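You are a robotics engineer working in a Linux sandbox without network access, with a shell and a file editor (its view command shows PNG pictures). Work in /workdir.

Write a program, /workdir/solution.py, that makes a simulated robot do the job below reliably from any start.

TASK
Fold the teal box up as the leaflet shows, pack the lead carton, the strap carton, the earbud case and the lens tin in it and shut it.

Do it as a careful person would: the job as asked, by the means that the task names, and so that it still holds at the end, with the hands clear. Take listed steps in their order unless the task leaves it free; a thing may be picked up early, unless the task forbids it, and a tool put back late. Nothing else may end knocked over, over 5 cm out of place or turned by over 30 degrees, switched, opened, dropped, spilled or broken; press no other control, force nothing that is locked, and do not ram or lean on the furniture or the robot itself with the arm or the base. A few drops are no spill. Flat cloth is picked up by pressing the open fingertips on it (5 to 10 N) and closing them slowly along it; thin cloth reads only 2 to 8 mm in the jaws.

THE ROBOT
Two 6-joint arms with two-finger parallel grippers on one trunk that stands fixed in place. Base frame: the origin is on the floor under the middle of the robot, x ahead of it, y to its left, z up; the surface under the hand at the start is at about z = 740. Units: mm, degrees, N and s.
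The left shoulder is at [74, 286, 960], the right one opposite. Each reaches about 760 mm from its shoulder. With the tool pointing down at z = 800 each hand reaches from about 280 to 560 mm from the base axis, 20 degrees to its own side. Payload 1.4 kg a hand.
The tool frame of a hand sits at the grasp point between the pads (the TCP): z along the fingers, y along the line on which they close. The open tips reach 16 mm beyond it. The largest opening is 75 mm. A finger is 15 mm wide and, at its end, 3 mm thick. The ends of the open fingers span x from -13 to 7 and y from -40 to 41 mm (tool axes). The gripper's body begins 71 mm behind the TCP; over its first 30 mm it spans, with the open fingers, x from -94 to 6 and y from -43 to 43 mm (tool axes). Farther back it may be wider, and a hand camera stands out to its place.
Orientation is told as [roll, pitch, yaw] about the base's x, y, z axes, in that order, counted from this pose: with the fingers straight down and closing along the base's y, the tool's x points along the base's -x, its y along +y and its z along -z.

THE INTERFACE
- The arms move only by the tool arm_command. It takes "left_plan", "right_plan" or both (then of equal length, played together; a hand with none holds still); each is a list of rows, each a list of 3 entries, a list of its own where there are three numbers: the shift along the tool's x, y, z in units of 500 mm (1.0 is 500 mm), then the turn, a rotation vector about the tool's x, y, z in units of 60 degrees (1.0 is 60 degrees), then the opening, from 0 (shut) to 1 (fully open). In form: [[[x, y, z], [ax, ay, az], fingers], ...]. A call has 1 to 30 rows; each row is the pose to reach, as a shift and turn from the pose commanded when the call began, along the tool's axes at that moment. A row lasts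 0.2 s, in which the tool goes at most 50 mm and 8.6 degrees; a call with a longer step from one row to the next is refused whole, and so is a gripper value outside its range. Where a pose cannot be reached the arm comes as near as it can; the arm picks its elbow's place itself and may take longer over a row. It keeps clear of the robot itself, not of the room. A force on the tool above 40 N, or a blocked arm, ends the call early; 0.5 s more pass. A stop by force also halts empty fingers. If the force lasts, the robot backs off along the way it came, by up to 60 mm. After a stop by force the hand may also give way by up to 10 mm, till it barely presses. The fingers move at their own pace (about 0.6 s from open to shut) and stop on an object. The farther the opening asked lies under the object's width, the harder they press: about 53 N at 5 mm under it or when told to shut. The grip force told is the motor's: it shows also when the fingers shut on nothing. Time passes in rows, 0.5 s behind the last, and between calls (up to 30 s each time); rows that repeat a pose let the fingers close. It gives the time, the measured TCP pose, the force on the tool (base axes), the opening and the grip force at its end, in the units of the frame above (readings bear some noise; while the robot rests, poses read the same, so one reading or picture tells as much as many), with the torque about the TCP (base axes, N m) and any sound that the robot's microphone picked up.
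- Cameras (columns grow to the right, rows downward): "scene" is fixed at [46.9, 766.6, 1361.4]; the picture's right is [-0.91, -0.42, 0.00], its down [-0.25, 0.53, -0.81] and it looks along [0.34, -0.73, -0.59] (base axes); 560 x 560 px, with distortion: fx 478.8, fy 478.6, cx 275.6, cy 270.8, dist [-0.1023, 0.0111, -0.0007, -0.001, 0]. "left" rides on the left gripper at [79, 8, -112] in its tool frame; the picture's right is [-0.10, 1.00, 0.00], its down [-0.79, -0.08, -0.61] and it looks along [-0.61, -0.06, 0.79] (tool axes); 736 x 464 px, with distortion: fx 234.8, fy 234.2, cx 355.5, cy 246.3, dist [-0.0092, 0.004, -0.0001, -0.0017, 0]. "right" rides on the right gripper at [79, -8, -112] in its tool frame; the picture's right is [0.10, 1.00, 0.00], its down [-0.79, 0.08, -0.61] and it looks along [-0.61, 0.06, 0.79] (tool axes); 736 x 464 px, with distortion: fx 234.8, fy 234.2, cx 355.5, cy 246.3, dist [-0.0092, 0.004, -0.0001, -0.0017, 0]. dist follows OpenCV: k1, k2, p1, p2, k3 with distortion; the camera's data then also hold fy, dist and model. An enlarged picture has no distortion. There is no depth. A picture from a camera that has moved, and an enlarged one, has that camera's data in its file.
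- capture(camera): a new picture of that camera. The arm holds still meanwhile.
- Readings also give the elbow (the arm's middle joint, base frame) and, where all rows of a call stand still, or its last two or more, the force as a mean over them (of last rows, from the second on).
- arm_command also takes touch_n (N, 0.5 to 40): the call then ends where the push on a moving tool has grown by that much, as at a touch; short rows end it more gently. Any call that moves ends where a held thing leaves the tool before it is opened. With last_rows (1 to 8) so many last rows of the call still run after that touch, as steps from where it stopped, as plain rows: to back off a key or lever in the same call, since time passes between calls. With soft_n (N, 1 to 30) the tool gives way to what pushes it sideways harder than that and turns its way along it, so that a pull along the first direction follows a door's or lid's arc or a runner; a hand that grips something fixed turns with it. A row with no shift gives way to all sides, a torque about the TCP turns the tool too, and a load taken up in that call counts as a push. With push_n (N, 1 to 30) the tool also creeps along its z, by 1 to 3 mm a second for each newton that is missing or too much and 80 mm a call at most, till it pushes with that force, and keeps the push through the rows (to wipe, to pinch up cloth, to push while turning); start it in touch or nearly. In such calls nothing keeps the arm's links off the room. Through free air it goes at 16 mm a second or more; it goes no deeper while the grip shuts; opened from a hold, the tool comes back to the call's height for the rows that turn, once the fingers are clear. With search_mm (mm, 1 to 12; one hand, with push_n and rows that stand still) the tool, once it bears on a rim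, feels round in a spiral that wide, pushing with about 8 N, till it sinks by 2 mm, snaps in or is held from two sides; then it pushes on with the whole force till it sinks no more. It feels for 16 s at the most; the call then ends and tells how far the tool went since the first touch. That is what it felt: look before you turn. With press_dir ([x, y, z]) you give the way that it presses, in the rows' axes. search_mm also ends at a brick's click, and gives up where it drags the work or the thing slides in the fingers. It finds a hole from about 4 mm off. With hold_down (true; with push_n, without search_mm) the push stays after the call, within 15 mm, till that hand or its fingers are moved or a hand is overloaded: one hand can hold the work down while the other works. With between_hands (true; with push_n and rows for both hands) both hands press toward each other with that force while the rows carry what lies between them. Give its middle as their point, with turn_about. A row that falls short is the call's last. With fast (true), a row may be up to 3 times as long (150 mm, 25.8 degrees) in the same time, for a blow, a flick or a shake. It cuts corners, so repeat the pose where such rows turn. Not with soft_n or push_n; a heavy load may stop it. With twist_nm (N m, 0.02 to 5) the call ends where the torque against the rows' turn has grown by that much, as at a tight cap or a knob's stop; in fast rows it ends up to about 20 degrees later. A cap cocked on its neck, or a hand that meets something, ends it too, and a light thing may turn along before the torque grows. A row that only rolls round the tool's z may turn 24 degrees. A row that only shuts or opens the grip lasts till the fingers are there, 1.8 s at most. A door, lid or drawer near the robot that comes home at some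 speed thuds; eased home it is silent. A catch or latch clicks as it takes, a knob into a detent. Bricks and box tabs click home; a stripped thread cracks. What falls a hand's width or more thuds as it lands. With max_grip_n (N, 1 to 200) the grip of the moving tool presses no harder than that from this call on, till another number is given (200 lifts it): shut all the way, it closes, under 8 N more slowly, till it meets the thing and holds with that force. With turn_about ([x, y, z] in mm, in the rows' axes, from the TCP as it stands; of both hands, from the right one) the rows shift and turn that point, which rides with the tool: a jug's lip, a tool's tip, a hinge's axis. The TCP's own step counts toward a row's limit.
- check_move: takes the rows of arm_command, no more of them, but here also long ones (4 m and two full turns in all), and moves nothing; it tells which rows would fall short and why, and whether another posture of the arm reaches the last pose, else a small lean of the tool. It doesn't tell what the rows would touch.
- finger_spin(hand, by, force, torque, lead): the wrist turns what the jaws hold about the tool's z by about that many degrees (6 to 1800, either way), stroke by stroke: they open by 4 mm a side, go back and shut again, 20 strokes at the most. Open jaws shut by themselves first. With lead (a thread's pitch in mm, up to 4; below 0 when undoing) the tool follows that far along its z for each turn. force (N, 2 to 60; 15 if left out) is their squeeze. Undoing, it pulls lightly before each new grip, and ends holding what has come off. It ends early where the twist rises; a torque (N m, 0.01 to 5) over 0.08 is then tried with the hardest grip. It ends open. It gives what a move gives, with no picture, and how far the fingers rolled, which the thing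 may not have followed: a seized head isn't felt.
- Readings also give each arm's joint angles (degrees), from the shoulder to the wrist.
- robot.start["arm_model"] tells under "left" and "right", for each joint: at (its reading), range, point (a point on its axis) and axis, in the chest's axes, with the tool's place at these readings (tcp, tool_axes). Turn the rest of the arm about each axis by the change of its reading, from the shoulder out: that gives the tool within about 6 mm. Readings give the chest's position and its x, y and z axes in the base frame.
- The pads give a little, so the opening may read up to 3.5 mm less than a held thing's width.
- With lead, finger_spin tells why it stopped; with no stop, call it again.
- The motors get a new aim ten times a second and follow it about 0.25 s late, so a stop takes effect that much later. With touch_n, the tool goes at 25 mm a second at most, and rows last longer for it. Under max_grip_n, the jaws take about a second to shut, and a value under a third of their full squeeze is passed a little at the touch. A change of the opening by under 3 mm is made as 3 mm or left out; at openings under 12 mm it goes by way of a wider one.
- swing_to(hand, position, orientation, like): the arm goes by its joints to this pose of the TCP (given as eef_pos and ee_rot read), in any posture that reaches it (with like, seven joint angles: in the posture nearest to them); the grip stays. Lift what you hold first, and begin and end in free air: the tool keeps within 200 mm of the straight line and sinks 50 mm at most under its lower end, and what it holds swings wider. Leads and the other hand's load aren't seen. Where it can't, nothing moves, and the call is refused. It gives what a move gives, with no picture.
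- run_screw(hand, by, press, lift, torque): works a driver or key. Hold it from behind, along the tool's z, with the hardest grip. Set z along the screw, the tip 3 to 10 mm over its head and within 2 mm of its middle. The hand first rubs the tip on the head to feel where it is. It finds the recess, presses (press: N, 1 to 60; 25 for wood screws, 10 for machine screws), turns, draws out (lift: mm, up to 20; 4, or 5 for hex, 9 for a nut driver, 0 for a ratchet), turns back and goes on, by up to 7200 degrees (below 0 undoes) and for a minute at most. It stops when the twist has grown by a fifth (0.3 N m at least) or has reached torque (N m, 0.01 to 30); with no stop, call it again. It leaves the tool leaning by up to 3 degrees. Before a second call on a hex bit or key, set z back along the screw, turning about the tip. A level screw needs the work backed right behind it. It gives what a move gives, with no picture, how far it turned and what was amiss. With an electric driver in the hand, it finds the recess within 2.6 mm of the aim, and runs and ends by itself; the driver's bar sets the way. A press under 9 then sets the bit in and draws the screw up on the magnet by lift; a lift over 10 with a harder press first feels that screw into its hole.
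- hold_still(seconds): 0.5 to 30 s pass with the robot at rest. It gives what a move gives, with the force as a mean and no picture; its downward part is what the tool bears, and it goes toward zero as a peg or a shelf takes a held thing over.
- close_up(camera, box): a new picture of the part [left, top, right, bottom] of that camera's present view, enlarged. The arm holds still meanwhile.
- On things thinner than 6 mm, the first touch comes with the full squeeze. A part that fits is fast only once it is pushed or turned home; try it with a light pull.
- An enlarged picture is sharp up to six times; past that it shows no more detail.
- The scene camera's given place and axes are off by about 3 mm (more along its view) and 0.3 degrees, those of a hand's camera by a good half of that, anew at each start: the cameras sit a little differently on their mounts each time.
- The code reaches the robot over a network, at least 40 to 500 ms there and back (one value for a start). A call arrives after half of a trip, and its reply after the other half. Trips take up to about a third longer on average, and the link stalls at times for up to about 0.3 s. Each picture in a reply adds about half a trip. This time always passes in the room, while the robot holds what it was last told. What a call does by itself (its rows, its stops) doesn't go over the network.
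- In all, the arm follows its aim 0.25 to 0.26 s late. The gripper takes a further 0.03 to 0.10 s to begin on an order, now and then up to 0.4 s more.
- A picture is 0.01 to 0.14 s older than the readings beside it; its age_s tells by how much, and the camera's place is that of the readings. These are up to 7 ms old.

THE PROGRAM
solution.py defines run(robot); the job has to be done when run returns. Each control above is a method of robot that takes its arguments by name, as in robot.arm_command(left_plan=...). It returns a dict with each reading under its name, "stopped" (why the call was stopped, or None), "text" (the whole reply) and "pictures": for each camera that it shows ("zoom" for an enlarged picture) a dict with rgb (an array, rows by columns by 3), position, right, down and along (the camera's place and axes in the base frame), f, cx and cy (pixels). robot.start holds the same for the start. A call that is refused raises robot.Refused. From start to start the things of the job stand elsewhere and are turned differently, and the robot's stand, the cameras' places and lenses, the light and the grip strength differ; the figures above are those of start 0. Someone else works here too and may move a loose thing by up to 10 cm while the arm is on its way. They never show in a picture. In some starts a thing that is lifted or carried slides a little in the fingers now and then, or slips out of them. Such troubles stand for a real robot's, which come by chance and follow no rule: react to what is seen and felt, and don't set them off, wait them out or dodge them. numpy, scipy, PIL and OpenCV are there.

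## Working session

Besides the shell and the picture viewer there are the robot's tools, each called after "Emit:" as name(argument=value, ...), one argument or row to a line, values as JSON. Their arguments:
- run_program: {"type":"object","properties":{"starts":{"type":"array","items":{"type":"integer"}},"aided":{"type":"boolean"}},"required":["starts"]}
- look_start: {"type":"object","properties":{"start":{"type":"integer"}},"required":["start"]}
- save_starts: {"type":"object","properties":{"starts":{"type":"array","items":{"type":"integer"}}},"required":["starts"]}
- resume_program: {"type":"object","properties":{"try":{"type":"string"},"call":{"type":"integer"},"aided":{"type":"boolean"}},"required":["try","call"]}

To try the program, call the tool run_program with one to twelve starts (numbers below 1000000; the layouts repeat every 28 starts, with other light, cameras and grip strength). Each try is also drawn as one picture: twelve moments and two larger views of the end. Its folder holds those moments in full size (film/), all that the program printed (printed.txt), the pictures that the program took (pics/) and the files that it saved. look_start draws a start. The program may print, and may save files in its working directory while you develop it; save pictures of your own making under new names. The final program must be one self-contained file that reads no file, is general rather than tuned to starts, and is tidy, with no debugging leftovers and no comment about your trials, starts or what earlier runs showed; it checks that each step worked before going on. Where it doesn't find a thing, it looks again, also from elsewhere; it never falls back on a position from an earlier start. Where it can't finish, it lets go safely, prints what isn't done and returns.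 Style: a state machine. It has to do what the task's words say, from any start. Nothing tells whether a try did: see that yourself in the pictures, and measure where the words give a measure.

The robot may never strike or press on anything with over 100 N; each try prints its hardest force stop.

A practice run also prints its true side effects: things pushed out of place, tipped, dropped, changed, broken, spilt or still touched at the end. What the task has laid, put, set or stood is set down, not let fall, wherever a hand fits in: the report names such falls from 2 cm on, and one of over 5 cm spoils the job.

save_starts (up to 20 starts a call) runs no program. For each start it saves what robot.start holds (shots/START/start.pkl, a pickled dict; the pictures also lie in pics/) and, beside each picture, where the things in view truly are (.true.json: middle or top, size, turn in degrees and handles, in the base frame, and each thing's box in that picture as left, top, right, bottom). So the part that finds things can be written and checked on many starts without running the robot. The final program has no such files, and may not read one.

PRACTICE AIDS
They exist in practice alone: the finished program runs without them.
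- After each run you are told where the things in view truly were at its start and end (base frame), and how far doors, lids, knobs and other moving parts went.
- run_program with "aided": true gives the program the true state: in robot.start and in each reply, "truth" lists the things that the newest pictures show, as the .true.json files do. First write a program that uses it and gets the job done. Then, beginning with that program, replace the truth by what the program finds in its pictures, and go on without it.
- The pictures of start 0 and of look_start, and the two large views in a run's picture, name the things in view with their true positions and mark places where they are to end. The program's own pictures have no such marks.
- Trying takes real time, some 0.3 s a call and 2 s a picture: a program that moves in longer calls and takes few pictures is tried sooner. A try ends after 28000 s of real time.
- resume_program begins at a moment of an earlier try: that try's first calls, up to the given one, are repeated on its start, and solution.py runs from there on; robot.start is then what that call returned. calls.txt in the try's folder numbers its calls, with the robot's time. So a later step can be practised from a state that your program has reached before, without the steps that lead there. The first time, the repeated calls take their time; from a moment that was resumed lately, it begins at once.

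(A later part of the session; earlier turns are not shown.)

```bash
cd /workdir && cat src/f_things.py src/g_shut.py && cat dev/harness.py && cat dev/mk.py && cat dev/ed.py
```

```text
# ------------------------------------------------------------------ packing

TABLE = Frame.on_table(500, -140, 0)      # the part of the table that the right hand works on
TABLE_REACH = (340, 380)
PLACES = {"lead carton": (42, -26), "strap carton": (-42, -29), "earbud case": (-42, 28), "lens tin": (42, 33)}
BITE = 3.0                                # height of the fingertips over a thing's foot
ELBOW_ROOM = 22.0                         # kept free between the box and a thing
RAKES = [(slope, 0, 20.0) for slope in (70, 60, 50, 42, 35)] + [(slope, -90, 0.0) for slope in (30, 25, 21)]   # slope, roll, opening
VIEWPOINTS = ((380, -260), (440, -80), (330, -420))


def recognise(picture, floor, reach, doubtful=()):
    """Poses for the things that the picture shows; a poor likeness will do for the doubtful tints."""
    seen = sorted(((sighting.likeness, name, sighting.pose) for name in THINGS
                   for sighting in sightings(picture, THINGS[name], floor, reach)), key=lambda entry: -entry[0])
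    found = {}
    for likeness, name, pose in seen:
        if (likeness > (0.35 if THINGS[name].tint in doubtful else 0.75) and name not in found
                and all(apart(pose, other)[0] > 25 for other in found.values())):
            found[name] = pose
    note("seen", *[f"{name[:4]} {likeness:.2f}" for likeness, name, _ in seen if likeness > 0.6])
    return found


def survey(bench):
    """Find the things that are not yet packed, if need be with the right hand's camera; returns the scene camera's picture."""
    def loose_in(picture):
        floor = bench.box(card_outlines(bench.angles)[0])
        return {name: pose for name, pose in recognise(picture, TABLE, TABLE_REACH).items()
                if name not in bench.packed and not (bench.packed and depth_in(floor, pose.t) > 0)}

    overview = bench.overview(TABLE.t, (260, 280, 60))
    bench.things = loose_in(overview)
    for place in VIEWPOINTS:
        if len(bench.things) + len(bench.packed) < len(THINGS):
            bench.things = {**loose_in(bench.view_from(bench.right, *place)), **bench.things}
    bench.park(bench.right)
    return overview


def sight(bench, arm, name):
    """Find a thing in a picture of the hand, close to where it is thought to be."""
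    pose = outlined(bench.arms.picture(arm.name), THINGS[name], bench.things[name])
    if pose is None:
        raise Trouble(f"the {name} is no longer where it was")
    bench.things[name] = pose


def astride(pose, bearing, lean, height, gap=None):
    """The way point for the fingers on both sides of a thing; the bearing tells the camera's side."""
    return At(pose(W * (height + 6 * sin(abs(lean)))), leaning(turn(W, pose.yaw + bearing) @ U, lean), gap)


def grips_for(bench, arm, name, leans):
    """The bearings and leans with which the hand reaches a thing, the best first."""
    pose = bench.things[name]
    bearings = np.arange(0, 360, 30 if THINGS[name].round else 180)
    others = [other(THINGS[key].outline) for key, other in bench.things.items() if key != name]

    def room(bearing):
        tips = pose(np.outer((-38, 38), turn(W, bearing) @ V))
        return min([-depth_in(outline, tip) for outline in others for tip in tips] + [14])

    return [(bearing, lean) for bearing, lean in sorted(product(bearings, leans), key=lambda grip: (-room(grip[0]), leans.index(grip[1])))
            if arm.reaches(WORLD, [astride(pose, bearing, lean, height) for height in (BITE, 60)])]


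def pick_up(bench, arm, name, bearing, lean):
    thing = THINGS[name]
    gap = min(OPEN, thing.width + 22)
    bench.travel(arm, bench.in_box(astride(bench.things[name], bearing, lean, 70, OPEN)))
    sight(bench, arm, name)
    bench.arms.move(WORLD, {arm: [astride(bench.things[name], bearing, lean, 40, OPEN)]})
    bench.arms.settle(arm)
    sight(bench, arm, name)
    pose = bench.things[name]
    bench.arms.move(WORLD, {arm: [astride(pose, bearing, lean, height, gap) for height in (36, 30, BITE)]}, speed=8)
    if arm.tip_in(pose).t[2] - arm.aim_in(pose).t[2] > 8:
        raise Trouble(f"a finger has come down on something beside the {name}")
    bench.arms.settle(arm)
    bench.arms.move(WORLD, {arm: [At(gap=0.0)] * 6}, max_grip_n=30)
    note("picked", arm.opening, arm.squeeze)
    if abs(arm.opening + 1 - thing.width) > 4:
        raise Trouble(f"the {name} is not properly in the hand")
    bench.arms.move(WORLD, {arm: [astride(pose, bearing, lean, 35)]}, speed=10)


def set_down(bench, arm, name, pose, bearing, lean):
    """Lower the held thing to a pose, given in the box's frame, and let it go."""
    bench.move(arm, astride(pose, bearing, lean, max(bench.tip(arm)[2] - 8, 28)), astride(pose, bearing, lean, 28), speed=10)
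    bench.arms.settle(arm)
    bench.move(arm, astride(pose, bearing, lean, BITE), speed=6)
    bench.move(arm, *[At(gap=THINGS[name].width + 9.0)] * 3, max_grip_n=200)
    bench.move(arm, astride(pose, bearing, lean, 70), speed=12)
    bench.things[name] = bench.box @ pose


def work_area(bench):
    """Points around all of the table that the box still needs."""
    now = card_outlines(bench.angles)
    flat = turning(bench) + [stance(bench, name) for name in BLANK_STANCES if not bench.back_set]
    return np.concatenate([bench.box(np.concatenate(now))] + [pose(BLANK) for pose in flat]
                          + [stance(bench, name)(now[0]) for name in STANCES if name not in BLANK_STANCES])


def clearance(area, name, pose):
    return -max(depth_in(area, point) for point in pose(THINGS[name].outline[::2]))


def free_table(bench, picture, name):
    """A map of the table with a cell for each millimetre: 1 where nothing lies but the named thing."""
    shift = vec(*TABLE_REACH, 0) - TABLE.t
    free = np.uint8(picture.from_above(TABLE, TABLE_REACH)(picture.tints()["wood"]))
    free = cv2.morphologyEx(free, cv2.MORPH_CLOSE, np.ones((4, 4)))
    for key, pose in bench.things.items():
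        top = pose(THINGS[key].outline * 1.3 + W * THINGS[key].height)
        behind = top + (top - picture.camera.t) * THINGS[key].height / (picture.camera.t - top)[:, 2:]
        free[filled(free.shape, hull_of(np.r_[top, behind] + shift))] = 1
    for key, pose in bench.things.items():
        if key != name:
            free[filled(free.shape, hull_of(pose(THINGS[key].outline * 1.1) + shift))] = 0
    return free


def read_map(table, points):
    cells = (np.asarray(points) - TABLE.t)[..., :2] + TABLE_REACH
    return Picture.sample(table, cells)


def put_aside(bench, picture, name):
    """Bring a thing to a place where it is out of the way and easy to take."""
    arm, thing, area = bench.right, THINGS[name], work_area(bench)
    grips = grips_for(bench, arm, name, (10, 0, 20, 28, -10, -20))
    if not grips:
        return rake(bench, picture, name)
    free = cv2.erode(free_table(bench, picture, name), np.ones((thing.width + 44, thing.length + 12)))
    spots = [vec(x, y, TABLE_Z) for x in np.arange(260, 620, 8) for y in np.arange(-150, -500, -8)]
    spots = sorted((spot for spot in spots if read_map(free, [spot])[0]), key=lambda spot: spot[0] + abs(spot[1] + 235))
    for spot in (spot for spot in spots if clearance(area, name, Frame(t=spot)) > ELBOW_ROOM + 12):
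        for bearing, lean in grips[:8]:
            pose = Frame(turn(W, 180 - bearing), spot)
            if arm.reaches(WORLD, [astride(pose, bearing, own, height) for own in (lean, max(lean, 14)) for height in (BITE, 70)]):
                pick_up(bench, arm, name, bearing, lean)
                bench.arms.move(WORLD, {arm: [astride(pose, bearing, lean, 38)]}, speed=25)
                return set_down(bench, arm, name, bench.box.inverse() @ pose, bearing, lean)
    raise Trouble(f"there is no room for the {name}")


def rake(bench, picture, name):
    """Draw a thing towards the arm over free table, with the fingertips on its top."""
    arm, start, height = bench.right, bench.things[name].t, THINGS[name].height
    shoulder = arm.chain.points[0] * (1, 1, 0) + W * TABLE_Z
    outward = unit(start - shoulder)
    room = cv2.distanceTransform(free_table(bench, picture, name), cv2.DIST_L2, 3)
    needed = min(read_map(room, [start])[0] - 3, 44)

    def merit(pull):
        radius, end_room = np.linalg.norm(start + pull - shoulder), read_map(room, [start + pull])[0]
        return -max(radius, 450) + 3 * min(end_room, 60) - 0.1 * np.linalg.norm(pull)

    pulls = [turn(W, bearing) @ outward * length for bearing in range(70, 291, 10) for length in range(30, 300, 15)]
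    pull = max((pull for pull in pulls if read_map(room, start + np.outer(np.linspace(0, 1, 30), pull)).min() > needed),
               key=merit, default=None)
    if pull is None or merit(pull) < merit(ZERO) + 20:
        others = {apart(pose, Frame(t=start - outward * 60))[0]: key for key, pose in bench.things.items() if key != name}
        if not others or not grips_for(bench, arm, others[min(others)], (10, 0, 20, 28, -10, -20)):
            raise Trouble(f"the {name} cannot be drawn into reach")
        return put_aside(bench, picture, others[min(others)])

    def way(option):
        short, (slope, roll, gap) = option
        R = leaning(-outward, 0) @ turn(V, slope - 90) @ turn(W, roll)
        top = bench.things[name].t - outward * short + W * (height + (2 if roll else 6 * cos(slope)))
        return [At(top - outward * 50 + W * 60, R, gap), At(top - outward * 15 + W * 25, R), At(top + W * 12, R), At(top, R),
                At(top + pull * (0.4 if roll else 1), R)]

    option = bench.choose(arm, lambda option: list(map(bench.in_box, way(option))), product((0, 8, 14), RAKES))
    note("rake", name, option[0], option[1], pull)
    bench.travel(arm, bench.in_box(way(option)[0]))
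    sight(bench, arm, name)
    bench.arms.move(WORLD, {arm: way(option)[1:2]})
    sight(bench, arm, name)
    *_, over, on, end = way(option)
    bench.arms.move(WORLD, {arm: [over, on, At(push=-W * 6), end, At(push=ZERO)]}, speed=8)
    bench.rise(arm, 80)


def clear_way(bench):
    """Take the things off the part of the table that the box needs."""
    for _ in range(10):
        picture, area = survey(bench), work_area(bench)
        in_the_way = [name for name, pose in bench.things.items() if clearance(area, name, pose) < ELBOW_ROOM]
        if not in_the_way:
            return
        put_aside(bench, picture, min(in_the_way, key=lambda name: np.linalg.norm(bench.things[name].t - bench.right.chain.points[0])))
    raise Trouble("the things do not get out of the box's way")


def place_for(name, bearing):
    return Frame(turn(W, heading(NEAR) - bearing), (*PLACES[name], CARD))


def take_stock(bench):
    """See which things lie in the box, with the right hand's camera."""
    arm = bench.right
    bench.travel(arm, bench.drawn_in(arm, At(vec(0, 0, 100), leaning(NEAR, 5), OPEN)), 100)
    bench.look(arm)
    floor = bench.box @ Frame(t=W * CARD)
    found = recognise(bench.arms.picture(arm.name), floor, (125, 110), ("yellow", "pink"))
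    bench.packed = {name for name, pose in found.items() if (np.abs(floor.inverse()(pose.t)) < (85, 65, 1)).all()}


def pack_one(bench, name):
    """Put a thing in the box, or else where that can be done from."""
    arm, picture = bench.right, survey(bench)
    if name not in bench.things:
        raise Trouble(f"the {name} is nowhere to be seen")
    for bearing, lean in grips_for(bench, arm, name, (8, 14, 20, 0)):
        place = place_for(name, bearing)
        if arm.reaches(bench.box, [astride(place, bearing, lean, height) for height in (BITE, 80)]):
            pick_up(bench, arm, name, bearing, lean)
            bench.travel(arm, astride(place, bearing, lean, 74), 74)
            bench.look(arm)
            set_down(bench, arm, name, place, bearing, lean)
            return take_stock(bench)
    put_aside(bench, picture, name)


def pack(bench):
    stand_tray(bench)
    take_stock(bench)
    for _ in range(12):
        missing = [name for name in THINGS if name not in bench.packed]
        if not missing:
            return
        pack_one(bench, missing[0])
    raise Trouble("not all things are in the box")


# ----------------------------------------------------------------- shutting

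POKING = turn(U, 62) @ leaning(NEAR, 15)      # the right hand, pointing at the front wall from outside
OUTLOOK = At(vec(0, -135, 100), POKING, 0.0, ZERO)
READY = 66.0                                  # the lid's angle at which its flap is pushed in over the front wall
SPREAD = 72.0


def saddle(bench, lid, push, brace=0.0, off=2.0):
    """The way point for the open left hand, with one fingertip on the lid and one behind the back wall."""
    frame = bench.panel("lid", back=90, lid=lid)
    top = frame(V * (129.7 + 50))
    slope = np.degrees(np.arcsin((79 + off - top[1]) / SPREAD))
    at = finger(top, turn(U, slope - 90) @ leaning(NEAR, 30), -V, SPREAD, frame.R[:, 2] * push - V * brace)
    return at._replace(lever=at.lever * (push - brace) / (push + brace))


def on_flap(bench, lid, flap, push=0.0, off=0.0):
    """The way point for the right hand's shut fingertips on the outside of the flap."""
    return At(bench.panel("flap", back=88, lid=lid, flap=flap)(vec(0, 272.6 + 28, -2 - off)), POKING, 0.0, V * push)


def stop_front(bench):
    """Set the right hand's fingertips against the front wall, to keep the box from sliding."""
    bench.move(bench.right, At(vec(0, -104, 34)))
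    bench.arms.settle(bench.right)
    bench.move(bench.right, At(vec(0, -81, 32)), speed=4)


def swing_lid_over(bench):
    """The left hand brings the lid over the box; returns the lid's angle that it was told."""
    arm, stop = bench.left, bench.right
    go_behind_lid(bench, 66)
    bench.travel(stop, OUTLOOK)
    bench.look(stop)
    stop_front(bench)
    back, lid = bench.angles["back"], bench.angles["lid"]
    way, counter = [], []
    for b, l, distance, slope, push in ((0, 0, 66, 22, 0), (60, 14, 60, 25, 1.5), (75, 18, 55, 28, 2.5), (90, 25, 52, 32, 2.5)):
        b, l = max(b, back), max(l, lid)
        at = behind_lid(bench, b, l, distance, slope, push)
        way.append(at._replace(push=at.push - W * 0.2 * push))
        counter.append(At(push=V * push * sin(b + l)))
    bench.arms.move(bench.box, {arm: way, stop: counter}, speed=6)
    at = saddle(bench, max(25, lid), 2.5, off=16)
    bench.move(arm, *[finger(at.tip + at.lever, at.R, -V, SPREAD * share, at.push) for share in (0.25, 0.5, 0.75, 1)], speed=5)
    stops = [(max(l, lid), *rest) for l, *rest in ((40, 2.5, 0, 12), (50, 2.2, 0, 7), (54, 1.8, 0.5, 2))]
    bench.arms.move(bench.box, {arm: [saddle(bench, *stop) for stop in stops],
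                                stop: [At(push=V * push * cos(l)) for l, push, *_ in stops]}, speed=4)
    bench.angles.update(back=88, lid=READY - 6)
    return stops[-1][0]


def set_lid(bench, told):
    """Raise or lower the lid till its flap hangs just over the front wall; returns the angle told for that."""
    for _ in range(9):
        bench.look(bench.right, {"lid": (30, 86), "flap": (30, 76)})
        miss = READY - bench.angles["lid"]
        if abs(miss) < 4.5:
            return told
        told += np.clip(0.7 * miss, -5, 7)
        bench.move(bench.left, saddle(bench, told, 1.8, 0.5), speed=3)
        bench.angles["lid"] += 0.7 * miss
    raise Trouble("the lid does not come to the right height")


def tuck_flap(bench, told):
    """Push the flap in over the front wall while the lid comes down; returns whether it is inside."""
    arm, holder = bench.right, bench.left
    lid, flap = bench.angles["lid"], bench.angles["flap"]
    stops = ((lid, flap, 0), (lid + 0.5, 72, 1.5), (lid + 1, 88, 3), (max(lid + 1, 68), 104, 4.5), (73, 104, 4.5), (78, 102, 4.5))
    bench.move(arm, At(vec(0, -112, 45), push=ZERO), At(vec(0, -112, 105)), on_flap(bench, lid, flap, off=10))
    bench.arms.settle(arm)
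    bench.arms.move(bench.box, {
        holder: [saddle(bench, l + told - lid, 1.8 + 0.3 * max(l - 68, 0), 0.5 + 0.7 * push) for l, _, push in stops],
        arm: [on_flap(bench, *stop) for stop in stops]}, speed=3)
    bench.arms.move(bench.box, {holder: [saddle(bench, 80 + told - lid, 4, 1)],
                                arm: [At(bench.tip(arm) + vec(0, -30, 25), push=ZERO)]}, speed=6)
    bench.move(arm, OUTLOOK)
    bench.angles.update(lid=80, flap=80)
    bench.look(arm, {"lid": (66, 98), "flap": (30, 100)})
    return bench.angles["flap"] > 74


def shut(bench):
    """Shut the lid with its flap inside the front wall, and press it home."""
    arm = bench.left
    if bench.angles["back"] + bench.angles["lid"] > 160:
        bench.hold(arm, vec(0, -10, 48), 8)
        return bench.wait()
    stand_tray(bench)
    told = swing_lid_over(bench)
    for _ in range(4):
        told = set_lid(bench, told)
        if tuck_flap(bench, told):
            break
        stop_front(bench)
        bench.move(arm, saddle(bench, told, 1.8, 0.5), speed=3)
        bench.angles.update(lid=READY, flap=58)
    else:
        raise Trouble("the flap does not go in")
    bench.move(arm, saddle(bench, 85 + told - READY, 8, 1), saddle(bench, 90 + told - READY, 14, 1), speed=4)
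    bench.wait()
    bench.move(arm, At(push=ZERO), At(bench.tip(arm) + vec(0, 40, 50)))
    bench.rise(arm, 200)
    bench.angles.update(back=88, lid=93, flap=84)
    bench.wait(3)
import pickle,io
np.set_printoptions(precision=1,suppress=True,linewidth=160)
TN={'front':'front wall','top':'wall top','inner':'inner wall','back':'back wall','flap':'lid flap','left wing':'left lid wing','right wing':'right lid wing'}
def tname(n): return 'teal box '+TN.get(n,n)
def short(n): return ''.join(w[0] for w in n.split()).upper() if ' ' in n else n
def fmt(a,lim=1.5): return ' '.join(f'{short(k)}={v:.0f}' for k,v in a.items() if abs(v)>lim)
def jerr(h,r):
    try: a=getattr(DEV,h); q=np.array(r[h+'_joint angles'])[JOINTS]; return f'q={q.round().astype(int)} e={q-a.aim}'
    except NameError: return ''
class Spy:
    """counts calls and keeps the truth"""
    def __init__(s,robot,n=0):
        s.robot=robot; s.start=robot.start; s.Refused=robot.Refused; s.n=n; s.truth={}; s.last=robot.start; s.clock=0; s.note(robot.start)
    def note(s,r):
        if r.get('truth'):
            s.fresh={t['name']:t for t in r['truth']}; s.truth.update(s.fresh)
    def __getattr__(s,k):
        def f(**a):
            r=getattr(s.robot,k)(**a); s.n+=1; s.last=r; s.clock=r.get('clock',s.clock); s.note(r); s.log(k,a,r); return r
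        return f
    def log(s,k,a,r):
        if k!='arm_command': return
        with open('log.txt','a') as f:
            for h in HANDS:
                if h+'_plan' in a: f.write(f"{s.n} {h[0]} n={len(a[h+'_plan'])} p={r[h+'_eef_pos']} r={r[h+'_ee_rot']} F={r[h+'_wrist_force']} g={r[h+'_finger_gap']},{r[h+'_finger_force']} {jerr(h,r)} {r['stopped'] or ''} {[l for l in r['text'].splitlines() if 'sound' in l or 'heard' in l] or ''}\n")
    def angles(s): return {n:s.truth.get(tname(n),{}).get('now',0.) for n in HINGES}
    def seen(s): return {n:s.fresh[tname(n)]['now'] for n in HINGES if tname(n) in s.fresh}
    def pose(s):
        b=s.truth['teal box']; return Frame.on_table(*b['centre'][:2],b['yaw'])
def dump(o):
    if isinstance(o,dict): return {k:dump(v) for k,v in o.items()}
    if type(o).__name__ in('Frame','Arm','Chain'): return ('OBJ',type(o).__name__,dump(o.__dict__))
    return o
def undump(o):
    if isinstance(o,dict): return {k:undump(v) for k,v in o.items()}
    if isinstance(o,tuple) and len(o)==3 and isinstance(o[0],str) and o[0]=='OBJ':
        c=globals()[o[1]]; x=c.__new__(c); x.__dict__.update(undump(o[2])); return x
    return o
def draw(picture,pose,angles,name=None):
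    im=cv2.resize(((picture.rgb[...,::-1]/255.)**.8*255).astype(np.uint8),None,fx=2,fy=2,interpolation=cv2.INTER_CUBIC)
    rim=visible_rim(picture,panel_frames(pose,angles)); o=find_edges(picture,rim,2)
    for p,d in zip(rim.pixels,o): cv2.circle(im,tuple(np.round((p*2+.5)*8).astype(int)),12,(0,255,255) if abs(d)<1.2 else (0,0,255),-1,cv2.LINE_AA,3)
    if name: cv2.imwrite(name,im)
    return im
def note(*a): print('    ',*[np.round(x,1) if not isinstance(x,str) else x for x in a])
class Dev(Bench):
    def __init__(s,robot):
        if STATE:
            d=undump(pickle.loads(STATE)); spy=Spy(robot,d.pop('n')); spy.truth={**d.pop('truth'),**spy.truth}
            s.arms=Arms.__new__(Arms); s.arms.robot=spy; s.__dict__.update(d); s.arms.left,s.arms.right=s.left,s.right; s.left.chain.low[2]=s.right.chain.low[2]=30; s.arms.clicks=d.get('clicks',0); s.arms.scene_correction=d['scene_correction']; s.__dict__.setdefault('things',{}); s.__dict__.setdefault('packed',set()); s.__dict__.setdefault('edge',195); s.scene=Picture(dict(s.scene,rgb=np.zeros((560,560,3),np.uint8))); s.scene.camera=s.arms.scene_correction@s.scene.camera
        else:
            spy=Spy(robot); Bench.__init__(s,spy); 
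        s.spy=spy; global DEV; DEV=s
    def mark(s,name=''):
        d={k:v for k,v in s.__dict__.items() if k not in('spy','arms')}; d['scene']={k:v for k,v in s.scene.data.items() if k!='rgb'}
        pickle.dump(dump(dict(d,n=s.spy.n,truth=s.spy.truth,clicks=s.arms.clicks,scene_correction=s.arms.scene_correction,state=name)),open(f'state_{s.spy.n}.pkl','wb')); print(f'== {name} [{s.spy.n}] t={s.spy.clock:.0f}')
    def tell(s):
        b=s.spy.truth.get('teal box')
        return f"{fmt({k:v for k,v in s.spy.seen().items() if k in SHOWN},-1 if len(SHOWN)<6 else 1.5)} {np.array(b['centre']).astype(int)} {b['yaw']} {b.get('tilt') or ''}" if b else ''
    def look(s,arm,ranges={},**k):
        global measure_box
        real=measure_box; box={}
        def spy(P,*a):
            f=real(P,*a); box['f']=f; draw(P,f.pose,f.angles,f'fit_{s.spy.n:03d}.jpg')
            pickle.dump(dump(dict(data=P.data,camera=P.camera,pose=a[0],angles=a[1],ranges=a[2],truth=s.spy.angles(),fresh=s.spy.seen())),open(f'look_{s.spy.n:03d}.pkl','wb')); return f
        measure_box=spy
        try: return Bench.look(s,arm,ranges,**k)
        finally:
            measure_box=real; f=box.get('f')
            if f and (ranges or VERBOSE or f.share<.55): print(f'[{s.spy.n}] {arm.name[0]} {f.matched} {f.share:.2f}',fmt({n:f.angles[n] for n in ranges},-1),'| true',fmt({k:v for k,v in s.spy.seen().items() if k in ranges},-1) if f.share>=.55 else s.tell())
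    def locate(s,ranges={}):
        global measure_box
        real=measure_box; box={}
        def spy(P,*a):
            f=real(P,*a); box['f']=f; draw(P,f.pose,f.angles,f'fit_{s.spy.n:03d}.jpg')
            pickle.dump(dump(dict(data=P.data,camera=P.camera,pose=a[0],angles=a[1],ranges=a[2],truth=s.spy.angles(),fresh=s.spy.seen())),open(f'look_{s.spy.n:03d}.pkl','wb')); return f
        measure_box=spy
        s.expected=dict(s.angles)
        try: return Bench.locate(s,ranges)
        finally:
            measure_box=real; f=box.get('f')
            if f and s.spy.truth:
                T=s.spy.pose(); e=(s.arms.scene_correction.inverse()(s.box.t)-T.t)[:2]; ey=wrap(s.box.yaw-T.yaw); wrong={k:v-s.angles[k] for k,v in s.spy.seen().items()}
                print(f'[{s.spy.n}] S {f.share:.2f}',s.box.t[:2].astype(int),round(s.box.yaw),'err',e.round(),round(ey),fmt({n:f.angles[n] for n in ranges},-1),'| off',fmt(wrong,7))
            if 'back' in ranges: s.views()
    def views(s):
        for k,at in enumerate((At(vec(-70,-60,150),leaning(NEAR,38),0.),At(vec(-100,10,220),turn(W,-20)@turn(U,80)@leaning(NEAR,15),0.))):
            try: s.travel(s.right,s.drawn_in(s.right,at),150)
            except Trouble as t: print('view',k,t); continue
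            P=s.arms.picture('right')
            pickle.dump(dump(dict(data=P.data,camera=P.camera,pose=s.box,angles=s.expected,scene=dict(s.angles),truth=s.spy.angles(),fresh=s.spy.seen(),k=k)),open(f'view_{s.spy.n:04d}.pkl','wb'))
            seen={n:v for n,v in s.spy.seen().items() if n in('back','lid','flap','left wing','right wing','front','top','inner')}
        s.park(s.right); print('   true',fmt(seen)); s.angles.update(seen)
        if s.angles['front']>UPRIGHT: s.angles.update(LOCKED)
    def peek(s,say='',arm=None):
        s.arms.picture((arm or s.left).name); print(f'[{s.spy.n}]',say,s.tell())
    def zoom(s,say='',p=(0,0,30),size=380):
        P=s.scene; q=s.box(vec(*p)); c=P.project(q[None])[0]
        h=max(47,size/2*P.focal[0]/P.camera.inverse()(q)[2]); c=np.clip(c,h,560-h)
        s.arms.picture('scene',[c[0]-h,c[1]-h,c[0]+h,c[1]+h]); print(f'[{s.spy.n}]',say,s.tell())
    def stepwise(s,on=True):
        real=Bench.move
        def move(arm,*way,**o):
            for at in way: real(s,arm,at,**o); s.show(arm)
        s.move=move if on else real.__get__(s)
    def show(s,arm,say=''):
        a,b=arm.tip_in(s.box),arm.aim_in(s.box)
        print(f'   {say} {arm.name[0]} tip',a.t,'err',a.t-b.t,'F',s.box.R.T@arm.force,'gap',arm.opening)
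VERBOSE=False; SHOWN=HINGES
_init=Picture.__init__
def _keep(s,data): _init(s,data); s.data=data
Picture.__init__=_keep
def quiet():
    global print
    import builtins
    def print(*a):
        with open('dev.txt','a') as f: builtins.print(*a,file=f)
        if str(a[0]).startswith(('Trouble','Not done','The box')): builtins.print(str(a[0])[:150])
def full(robot,first='find the box',last=None):
    quiet()
    G=Dev(robot)
    if STATE: first=first or G.state
    def wrap_(name,st):
        def act(b): b.mark(name); st.action(b)
        return st._replace(action=act)
    for k in STATES: STATES[k]=wrap_(k,STATES[k])
    while last and list(STATES)[-1]!=last: STATES.popitem()
    carry_out(G,first); G.mark('end'); return G
def traced(G,fname,every=1,cam=None,zoom=None):
    """run the moves inside the named function piecewise, with the truth"""
    real=globals()[fname]
    def f(*a,**k):
        def move(arm,*way,**o):
            for i in range(0,len(way),every):
                Bench.move(G,arm,*way[i:i+every],**o); t,b=arm.tip_in(G.box),arm.aim_in(G.box)
                if zoom:
                    P=G.scene; q=G.box(vec(*zoom[0])); c=P.project(q[None])[0]; h=max(47,zoom[1]/2*P.focal[0]/P.camera.inverse()(q)[2]); c=np.clip(c,h,560-h); G.arms.picture('scene',[c[0]-h,c[1]-h,c[0]+h,c[1]+h])
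                else: G.arms.picture(cam or arm.name)
                print(G.spy.n,G.tell(),'tip',t.t.round(),'e',(t.t-b.t).round(),'F',(G.box.R.T@arm.force).round(),'g',arm.opening)
        G.move=move
        try: return real(*a,**k)
        finally: del G.move
    globals()[fname]=f
import sys,glob
st=None
if len(sys.argv)>2:
    t,s=sys.argv[2].split(':')
    st=open(f'runs/{int(t):03d}_start{s}/state_{sys.argv[3]}.pkl','rb').read()
src='\n\n\n'.join(open(f).read().strip('\n') for f in sorted(glob.glob('src/[a-y]_*.py')))+f'\nSTATE={st!r}\n'+open('dev/harness.py').read()+open(f'dev/{sys.argv[1]}.py').read()
open('solution.py','w').write(src)
def sub(p,*pairs):
    p='/workdir/'+p; s=open(p).read()
    for a,b in pairs:
        assert a in s,(p,a)
        s=s.replace(a,b)
    open(p,'w').write(s)
def cut(p,a,b,new):
    p='/workdir/'+p; s=open(p).read(); i=s.index(a); j=s.index(b,i+1) if b else len(s)
    open(p,'w').write(s[:i]+new+s[j:])
```

```bash
cd /workdir && grep -h "left the tool\|leaves the tool\|slipped" -r runs/109_*/log.txt runs/109_*/dev.txt runs/109_*/calls.txt 2>/dev/null | cut -c1-330 | head -12; ls runs/109_start4 | grep -v "^look_\|^fit_\|^state_\|^view_"; cat dev/l.sh; cat dev/o.py; cat dev/e56.py | head -40
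```

```text
536 r n=3 p=[324.3, -43.6, 802.6] r=[0.7, 28.3, -9.8] F=[0.5, -0.3, 2.1] g=30.0,2.7 q=[32 58 70 73 71 38] e=[-0.6 -1.7 -0.8  1.4 -2.8 -0.6] stopped in row 3 (right hand): the held thing left the tool; the commanded pose is now the measured one 
561 r n=3 p=[325.8, -43.8, 796.2] r=[0.0, 28.1, -9.3] F=[1.3, 0.7, 1.4] g=30.4,2.3 q=[32 59 69 74 72 38] e=[-0.5 -1.1 -0.7  1.2 -2.1 -0.8] stopped in row 3 (right hand): the held thing left the tool; the commanded pose is now the measured one 
436 r n=3 p=[316.2, -36.2, 795.7] r=[4.0, 27.0, -0.8] F=[-0.5, 0.1, 2.5] g=30.2,3.6 q=[34 58 70 72 72 32] e=[-0.4 -1.2 -1.5  2.5 -2.  -0.5] stopped in row 3 (right hand): the held thing left the tool; the commanded pose is now the measured one 
802 l n=7 p=[409.2, 36.1, 792.0] r=[-45.9, -17.1, 23.0] F=[2.3, -1.1, -2.0] g=71.6,0.1 q=[ 26  32 130 -28  72  49] e=[ 4.5  9.6 -1.5 -9.4  3.   2.7] stopped in row 5 (left hand): the held thing left the tool; the commanded pose is now the measured one 
119 l n=2 p=[396.7, 119.2, 800.0] r=[15.9, -25.4, -56.8] F=[2.0, -1.0, -1.5] g=0.0,39.1 q=[ 33  22 126   2  95 -22] e=[-0.1 -0.2  0.3 -0.7  0.2  0.6] stopped in row 1 (left hand): the held thing left the tool; the commanded pose is now the measured one 
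828 l n=7 p=[429.0, 44.4, 808.9] r=[-47.7, -22.2, 23.5] F=[2.2, -1.2, -2.2] g=71.5,0.1 q=[ 24  30 130 -29  72  46] e=[ 3.3  7.3 -1.5 -7.8  2.1  2.3] stopped in row 5 (left hand): the held thing left the tool; the commanded pose is now the measured one 
463 l n=30 p=[408.3, 128.7, 761.6] r=[1.8, -31.7, -98.0] F=[-0.5, 2.2, 5.1] g=0.0,41.0 q=[ 19  36 111  24  59 -76] e=[ 0.1 -0.1  0.3 -0.5 -0.3  0.6] stopped in row 19 (right hand): the held thing left the tool; the commanded pose is now the measured one 
463 r n=30 p=[389.8, -43.0, 832.4] r=[-7.0, -18.7, -7.3] F=[0.4, 0.1, 1.1] g=0.0,40.0 q=[ 41  38  88  47 109  48] e=[ -3.5  -9.5  19.5 -22.4  -7.2  -2.8] stopped in row 19 (right hand): the held thing left the tool; the commanded pose is now the measured one 
Trouble in 'lock the front wall': a move ended early: stopped in row 3 (right hand): the held thing left the tool; the commanded pose is now the measured one.
Trouble in 'lock the front wall': a move ended early: stopped in row 3 (right hand): the held thing left the tool; the commanded pose is now the measured one.
Trouble in 'lock the front wall': a move ended early: stopped in row 3 (right hand): the held thing left the tool; the commanded pose is now the measured one.
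Trouble in 'shut the lid': a move ended early: stopped in row 5 (left hand): the held thing left the tool; the commanded pose is now the measured one.
calls.txt
dev.txt
film
film.png
log.txt
pics
printed.txt
solution.py
# l.sh try start from to
awk -v a=$3 -v b=$4 '$1>=a && $1<=b' runs/$1_start$2/log.txt | sed 's/, /,/g; s/ e=\[[^]]*\]//; s/(the readings.*//' | cut -c1-170
"""python3 dev/o.py try start [from-state-substring] [n lines]"""
import sys,glob
d=glob.glob(f'/workdir/runs/{int(sys.argv[1]):03d}_start{sys.argv[2]}')[0]
L=open(d+'/dev.txt').read().splitlines()
if len(sys.argv)>3 and sys.argv[3]: L=L[next((i for i,l in enumerate(L) if sys.argv[3] in l),0):]
if len(sys.argv)>4: L=L[:int(sys.argv[4])]
print('\n'.join(l[:170] for l in L if not l.startswith(('     seen','     sight'))))
def run(robot):
    global SHOWN, twist
    SHOWN=['left side','left front ear','front']
    G=Dev(robot)
    def tw(bench,arm,grip,first,last):
        for a in np.linspace(first,last,12)[:8]:
            G.move(arm,grip.at({grip.name:a})); G.arms.picture('left'); G.peek(f'{a:.0f} g={arm.opening}',arm)
        raise Trouble('enough')
    twist=tw; traced(G,'close_on',2,cam='left')
    try: fold_ear(G,'left front ear')
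    except Trouble as t: print(t)
```

```bash
cd /workdir && for s in 31 44; do echo "--- $s"; grep -n -i "rake\|Trouble\|==" runs/109_start$s/dev.txt | head -24 | cut -c1-200; done; ls runs | grep "^109"; stat -c '%y %n' runs/108*/printed.txt runs/109*/printed.txt | cut -c12-19,36-
```

```text
--- 31
1:== find the box [0] t=0
8:== fold the near side wall [35] t=70
22:     rake lens tin 0 [42.  0. 20.] [-203.8  -50.6    0. ]
26:     rake lens tin 0 [42.  0. 20.] [-178.1  -79.4    0. ]
30:     rake lens tin 0 [42.  0. 20.] [-178.1  -79.4    0. ]
34:     rake lens tin 0 [42.  0. 20.] [-178.1  -79.4    0. ]
38:     rake lens tin 0 [42.  0. 20.] [-178.2  -79.2    0. ]
42:     rake lens tin 0 [42.  0. 20.] [-178.1  -79.3    0. ]
46:     rake lens tin 0 [42.  0. 20.] [-178.1  -79.4    0. ]
49:Trouble in 'fold the near side wall': the things do not get out of the box's way.
51:== fold the near side wall [178] t=391
53:     rake lens tin 0 [42.  0. 20.] [-178.2  -79.2    0. ]
57:     rake lens tin 0 [42.  0. 20.] [-178.2  -79.1    0. ]
63:Trouble in 'fold the near side wall': a move ended early: stopped in row 1 (left hand): the force on the tool passed its limit at 40 N (the readings are from after the stop); the commanded pose is 
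65:== fold the near side wall [231] t=522
75:== fold the far side wall [278] t=649
86:== turn the near back ear in [338] t=796
94:== turn the far back ear in [387] t=921
101:== turn the near front ear in [421] t=1006
112:== turn the far front ear in [480] t=1145
118:== fold the front wall [507] t=1215
129:== lock the front wall [571] t=1362
136:== crease the back wall [606] t=1454
141:== raise the back wall [625] t=1523
--- 44
1:== find the box [0] t=0
8:== fold the near side wall [34] t=71
24:     rake strap carton 0 [42.  0. 20.] [-131.6 -182.5    0. ]
30:     rake strap carton 0 [42.  0. 20.] [-131.6 -182.5    0. ]
36:     rake strap carton 0 [42.  0. 20.] [-131.6 -182.5    0. ]
42:     rake strap carton 0 [42.  0. 20.] [-131.6 -182.5    0. ]
48:     rake strap carton 0 [42.  0. 20.] [-131.6 -182.5    0. ]
54:     rake strap carton 0 [42.  0. 20.] [-131.6 -182.5    0. ]
60:     rake strap carton 0 [42.  0. 20.] [-131.4 -182.6    0. ]
63:Trouble in 'fold the near side wall': the things do not get out of the box's way.
65:== fold the near side wall [230] t=528
69:     rake strap carton 0 [42.  0. 20.] [-131.4 -182.7    0. ]
75:     rake strap carton 0 [42.  0. 20.] [-131.4 -182.7    0. ]
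81:     rake strap carton 0 [42.  0. 20.] [-131.3 -182.7    0. ]
87:     rake strap carton 0 [42.  0. 20.] [-140.  -194.9    0. ]
93:     rake strap carton 0 [42.  0. 20.] [-140. -195.    0.]
99:     rake strap carton 0 [42.  0. 20.] [-139.9 -195.     0. ]
105:     rake strap carton 0 [42.  0. 20.] [-139.9 -195.     0. ]
111:     rake strap carton 0 [42.  0. 20.] [-139.9 -195.     0. ]
117:     rake strap carton 0 [42.  0. 20.] [-139.9 -195.     0. ]
123:     rake strap carton 0 [42.  0. 20.] [-139.8 -195.1    0. ]
126:Trouble in 'fold the near side wall': the things do not get out of the box's way.
128:== fold the near side wall [427] t=1028
132:     rake strap carton 0 [42.  0. 20.] [-139.8 -195.1    0. ]
109_start13
109_start19
109_start21
109_start24
109_start31
109_start39
109_start4
109_start42
109_start43
109_start44
109_start50
109_start53
19:41:59 runs/108_start0/printed.txt
19:55:01 runs/108_start13/printed.txt
19:46:54 runs/108_start18/printed.txt
19:29:28 runs/108_start19/printed.txt
19:57:34 runs/108_start21/printed.txt
19:28:39 runs/108_start24/printed.txt
19:55:48 runs/108_start4/printed.txt
19:45:16 runs/108_start6/printed.txt
20:44:02 runs/109_start13/printed.txt
20:57:09 runs/109_start19/printed.txt
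20:58:38 runs/109_start21/printed.txt
20:58:21 runs/109_start24/printed.txt
20:58:11 runs/109_start31/printed.txt
20:54:30 runs/109_start39/printed.txt
20:44:06 runs/109_start4/printed.txt
20:56:33 runs/109_start42/printed.txt
20:56:40 runs/109_start43/printed.txt
20:50:17 runs/109_start44/printed.txt
20:57:05 runs/109_start50/printed.txt
20:34:13 runs/109_start53/printed.txt
```

```bash
cd /workdir && sed -n 8,30p runs/109_start44/dev.txt | cut -c1-150; sh dev/l.sh 109 44 62 95; ls runs/109_start44/pics | sed -n 1,200p | grep png | tr '\n' ' ' | cut -c1-900
```

```text
== fold the near side wall [34] t=71
     seen earb 0.99 lead 0.97 stra 0.97 lens 0.96 lens 0.81 earb 0.73
     sight 91.1 100.0 2.5 0.8 -4.0
     sight 92.2 77.8 1.0 0.0 -1.5
     picked 44.3 25.9
     seen earb 0.99 lead 0.97 stra 0.97 lens 0.96 lens 0.81 earb 0.74
     sight 100.0 100.0 0.0 -2.0 0.0
     sight 100.0 100.0 -1.8 1.8 -0.5
     picked 44.6 30.7
     seen earb 0.99 stra 0.97 lens 0.96 lead 0.96 lens 0.80 earb 0.74
     sight 97.5 100.0 -0.5 3.0 -1.0
     sight 98.5 100.0 0.2 1.0 1.5
     picked 37.4 26.1
     seen stra 0.97 lead 0.96 earb 0.75
     seen stra 0.95 lens 0.89 lead 0.84 lens 0.80 earb 0.77 earb 0.72 stra 0.68 earb 0.66
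     seen stra 0.96 earb 0.87 lens 0.73
     rake strap carton 0 [42.  0. 20.] [-131.6 -182.5    0. ]
     sight 98.5 100.0 5.5 -2.5 1.0
     sight 96.7 100.0 0.5 4.5 0.0
     seen stra 0.97 lead 0.96 earb 0.74
     seen stra 0.96 lens 0.89 lead 0.83 lens 0.77 earb 0.75 stra 0.73 earb 0.68 earb 0.66
     seen stra 0.96 earb 0.86 lens 0.75
     rake strap carton 0 [42.  0. 20.] [-131.6 -182.5    0. ]
62 r n=6 p=[420.1,-205.7,760.5] r=[-2.9,-6.3,-19.6] F=[0.3,0.0,4.4] g=44.6,30.7 q=[ 14  41 100  35  96  33]  
63 r n=4 p=[419.1,-206.0,789.3] r=[-3.1,-5.9,-19.6] F=[0.6,0.3,-1.8] g=44.6,30.4 q=[14 38 99 40 96 33]  
64 r n=4 p=[341.7,-251.4,795.7] r=[-1.0,-4.5,0.0] F=[2.3,1.0,-1.4] g=44.6,30.6 q=[  9  22 122  31  92   9]  
65 r n=2 p=[342.9,-251.5,784.8] r=[-0.7,-4.8,1.5] F=[0.0,0.3,1.8] g=44.6,30.5 q=[  9  24 123  28  91   8]  
66 r n=2 p=[345.8,-250.9,783.9] r=[-0.6,-5.2,1.4] F=[-2.7,0.8,0.0] g=44.6,30.7 q=[  9  24 123  28  91   8]  
67 r n=5 p=[343.7,-251.4,760.9] r=[-0.6,-4.9,1.4] F=[0.0,1.0,2.1] g=44.6,31.2 q=[  9  28 124  23  91   8]  
68 r n=3 p=[343.4,-251.1,758.5] r=[-0.6,-4.7,1.4] F=[-0.5,0.9,0.7] g=54.7,0.0 q=[  9  28 124  23  91   8]  
69 r n=6 p=[348.8,-250.6,827.2] r=[-0.4,-6.1,1.4] F=[0.1,0.9,-1.8] g=54.7,0.0 q=[  9  18 120  36  91   8]  
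70 r n=3 p=[353.3,-250.0,878.0] r=[-0.3,-7.4,1.4] F=[0.2,-0.1,-2.1] g=54.7,0.0 q=[  9  12 114  47  91   8]  
71 r n=28 p=[256.3,-123.5,1580.0] r=[-178.5,-42.9,-138.4] F=[0.8,-0.6,-1.8] g=54.7,0.1 q=[ 40 -16  59   0  88   1]  
73 r n=25 p=[388.9,-98.0,875.4] r=[4.3,-8.6,101.3] F=[-0.7,-0.5,0.0] g=74.7,0.0 q=[ 33  32  86  63  80 -68]  
74 r n=3 p=[385.9,-99.5,827.8] r=[4.8,-8.6,101.8] F=[0.4,-0.3,1.1] g=74.7,0.0 q=[ 34  36  92  54  80 -69]  
76 r n=2 p=[387.2,-98.0,797.1] r=[4.7,-8.5,100.3] F=[0.5,0.6,1.6] g=74.7,0.1 q=[ 34  39  94  48  80 -67]  
77 r n=2 p=[390.8,-97.5,794.8] r=[4.1,-8.2,100.3] F=[-3.8,-2.2,1.7] g=74.7,0.1 q=[ 34  39  94  47  81 -67]  
79 r n=6 p=[392.2,-97.5,760.3] r=[3.7,-8.5,102.4] F=[0.7,0.9,1.8] g=59.8,0.2 q=[ 33  43  96  41  81 -69]  
80 r n=2 p=[392.2,-98.3,758.7] r=[4.3,-8.3,102.3] F=[-3.0,-2.0,0.1] g=59.8,0.0 q=[ 33  44  95  42  81 -69]  
81 r n=6 p=[392.1,-98.5,758.8] r=[4.3,-8.3,102.2] F=[-2.7,-2.1,-0.7] g=37.4,26.1 q=[ 33  44  95  42  81 -69]  
82 r n=4 p=[392.4,-98.6,788.5] r=[4.4,-8.2,102.2] F=[-0.9,0.0,-2.9] g=37.4,25.9 q=[ 33  40  94  47  81 -69]  
83 r n=17 p=[279.2,-310.8,794.7] r=[-0.1,-5.4,1.2] F=[2.0,-0.2,-1.2] g=37.4,25.5 q=[ -2  10 140  25  90  -4]  
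84 r n=2 p=[275.1,-310.6,783.1] r=[-0.1,-4.3,0.3] F=[-0.6,0.1,1.1] g=37.4,25.7 q=[ -2  12 141  22  90  -3]  
85 r n=2 p=[280.5,-310.7,784.7] r=[-0.2,-5.6,0.5] F=[0.2,0.3,-1.2] g=37.4,25.9 q=[ -2  12 141  22  90  -3]  
86 r n=5 p=[274.9,-309.6,759.4] r=[-0.1,-4.5,0.6] F=[0.5,0.4,1.3] g=37.4,26.3 q=[ -2  18 142  16  90  -3]  
87 r n=3 p=[276.5,-309.9,758.5] r=[-0.2,-4.8,0.6] F=[0.3,-1.0,1.6] g=47.5,0.0 q=[ -2  18 142  15  90  -3]  
88 r n=6 p=[284.2,-310.1,825.4] r=[-0.3,-6.3,0.6] F=[0.2,-0.6,-2.2] g=47.5,0.1 q=[ -2   5 137  32  90  -3]  
89 r n=3 p=[289.1,-309.9,875.2] r=[-0.3,-7.6,0.7] F=[0.1,-1.5,-1.2] g=47.5,0.1 q=[ -2  -2 130  44  90  -3]  
90 r n=30 p=[257.2,-118.8,1577.4] r=[178.6,-43.4,-135.9] F=[0.6,-1.0,-1.6] g=47.5,0.0 q=[ 43 -16  59   0  90   1]  
92 r n=25 p=[356.4,-273.0,996.2] r=[-0.5,-10.6,8.5] F=[0.6,0.0,-0.2] g=75.1,0.1 q=[ 6  5 94 70 90 -3]  
93 r n=1 p=[353.6,-273.3,994.1] r=[-0.4,-9.5,8.5] F=[-0.9,0.4,-0.4] g=75.1,0.1 q=[ 6  6 94 70 90 -3]  
95 r n=9 p=[409.7,-110.3,996.7] r=[-0.2,-10.4,32.6] F=[-4.8,-2.5,-2.6] g=75.1,0.1 q=[29 30 62 78 90 -4]  
000_left.png 000_right.png 000_scene.png 005_scene.png 006_zoom.png 009_left.png 011_left.png 014_left.png 016_left.png 019_left.png 025_right.png 027_right.png 030_right.png 032_right.png 035_right.png 039_scene.png 040_zoom.png 041_scene.png 042_zoom.png 043_scene.png 044_zoom.png 045_zoom.png 050_right.png 053_right.png 070_zoom.png 074_right.png 077_right.png 092_zoom.png 096_right.png 099_right.png 115_zoom.png 118_right.png 122_right.png 128_right.png 130_right.png 137_zoom.png 141_right.png 144_right.png 150_right.png 152_right.png 159_zoom.png 163_right.png 166_right.png 172_right.png 174_right.png 181_zoom.png 184_right.png 187_right.png 193_right.png 195_right.png 202_zoom.png 205_right.png 209_right.png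 214_right.png 216_right.png 223_zoom.png 226_right.png 230_right.png 235_right.png 237_right.png 244_zoom.png 247_right.png 250_right.png 256_right.png 258_right.png 270_scene.
```

```bash
cd /workdir && sh dev/l.sh 109 44 96 112; cat dev/pics.py; python3 - <<'E'
import cv2,numpy as np
d='runs/109_start44/pics/'
ims=[cv2.imread(d+n) for n in ('092_zoom.png','128_right.png','130_right.png','115_zoom.png')]
ims=[cv2.resize(i,(int(i.shape[1]*464/i.shape[0]),464)) for i in ims]
cv2.imwrite('tmp/a.png',np.vstack([np.hstack(ims[:2]),np.hstack([ims[3],ims[2]])]))
E
```

```text
96 r n=1 p=[408.3,-110.6,996.8] r=[-0.2,-10.1,32.5] F=[-3.9,-2.6,-2.7] g=75.1,0.0 q=[29 30 62 78 90 -4]  
98 r n=28 p=[260.0,-121.6,1574.9] r=[178.4,-43.6,-136.0] F=[-0.4,-0.7,-1.5] g=75.1,0.0 q=[ 41 -17  61   0  90   2]  
99 r n=30 p=[548.0,14.5,883.3] r=[-3.1,-46.4,37.3] F=[-0.6,1.1,1.2] g=20.2,0.0 q=[33 42 79 12 90 -3]  
100 r n=1 p=[544.7,7.6,859.8] r=[-2.7,-43.4,36.7] F=[0.2,-0.2,0.7] g=20.2,0.0 q=[33 44 80 13 90 -3]  
101 r n=2 p=[539.8,4.4,816.8] r=[-2.4,-41.6,36.5] F=[0.5,0.9,1.9] g=20.2,0.1 q=[33 48 82  8 90 -3]  
103 r n=3 p=[578.3,33.5,788.8] r=[-2.5,-43.8,36.6] F=[-4.1,-3.4,0.7] g=20.2,0.1 q=[33 60 66  9 90 -3]  
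105 r n=30 p=[455.9,-103.1,742.2] r=[-0.5,-39.4,35.9] F=[3.0,2.9,-0.1] g=20.2,0.0 q=[ 25  39 121 -19  84  -9]  
106 r n=8 p=[435.7,-138.5,756.6] r=[-0.5,-42.0,35.3] F=[1.2,1.0,-3.0] g=20.2,0.0 q=[ 21  32 132 -25  81 -11]  
107 r n=4 p=[450.0,-133.1,824.0] r=[-1.6,-45.1,36.2] F=[-0.2,-0.4,-0.9] g=20.2,0.1 q=[ 21  20 129 -14  81 -11]  
108 r n=3 p=[451.6,-132.5,867.7] r=[-1.8,-45.5,36.3] F=[-0.8,0.8,-0.6] g=20.2,0.1 q=[ 21  14 126  -4  81 -11]  
109 r n=27 p=[258.7,-121.7,1579.0] r=[178.6,-43.0,-136.5] F=[1.6,-1.3,-2.4] g=20.2,0.1 q=[ 42 -16  59   0  90   1]  
111 r n=25 p=[355.7,-273.5,995.8] r=[-0.4,-10.3,8.6] F=[0.6,0.5,1.1] g=75.1,0.1 q=[ 6  6 94 70 90 -3]  
112 r n=1 p=[354.1,-273.7,995.7] r=[-0.4,-9.9,8.7] F=[-0.1,-0.2,1.5] g=75.1,0.0 q=[ 6  6 94 70 90 -3]  
"""python3 dev/pics.py run start first last [step] : contact sheet of the program's own pictures"""
import sys,glob,cv2,numpy as np,os
d=f'/workdir/runs/{int(sys.argv[1]):03d}_start{sys.argv[2]}/pics/'; fs=sorted(f for f in os.listdir(d) if f.endswith('png') and not f.startswith('000'))
fs=[f for f in fs if int(sys.argv[3])<=int(f.split('_')[0])<=int(sys.argv[4])][::int(sys.argv[5]) if len(sys.argv)>5 else 1]
H=int(os.environ.get('H',390)); ims=[]
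for f in fs[:12]:
    im=((cv2.imread(d+f)/255.)**.8*255).astype(np.uint8); im=cv2.resize(im,(int(im.shape[1]*H/im.shape[0]),H),interpolation=cv2.INTER_AREA); cv2.putText(im,f,(4,16),0,.55,(0,255,255),2); ims.append(im)
rows=[[]]
for im in ims:
    if sum(i.shape[1] for i in rows[-1])+im.shape[1]>1600: rows.append([])
    rows[-1].append(im)
rows=[np.hstack(r) for r in rows]; W=max(r.shape[1] for r in rows)
cv2.imwrite('/workdir/tmp/a.png',np.vstack([np.pad(r,((0,0),(0,W-r.shape[1]),(0,0))) for r in rows])); print(len(fs))
```

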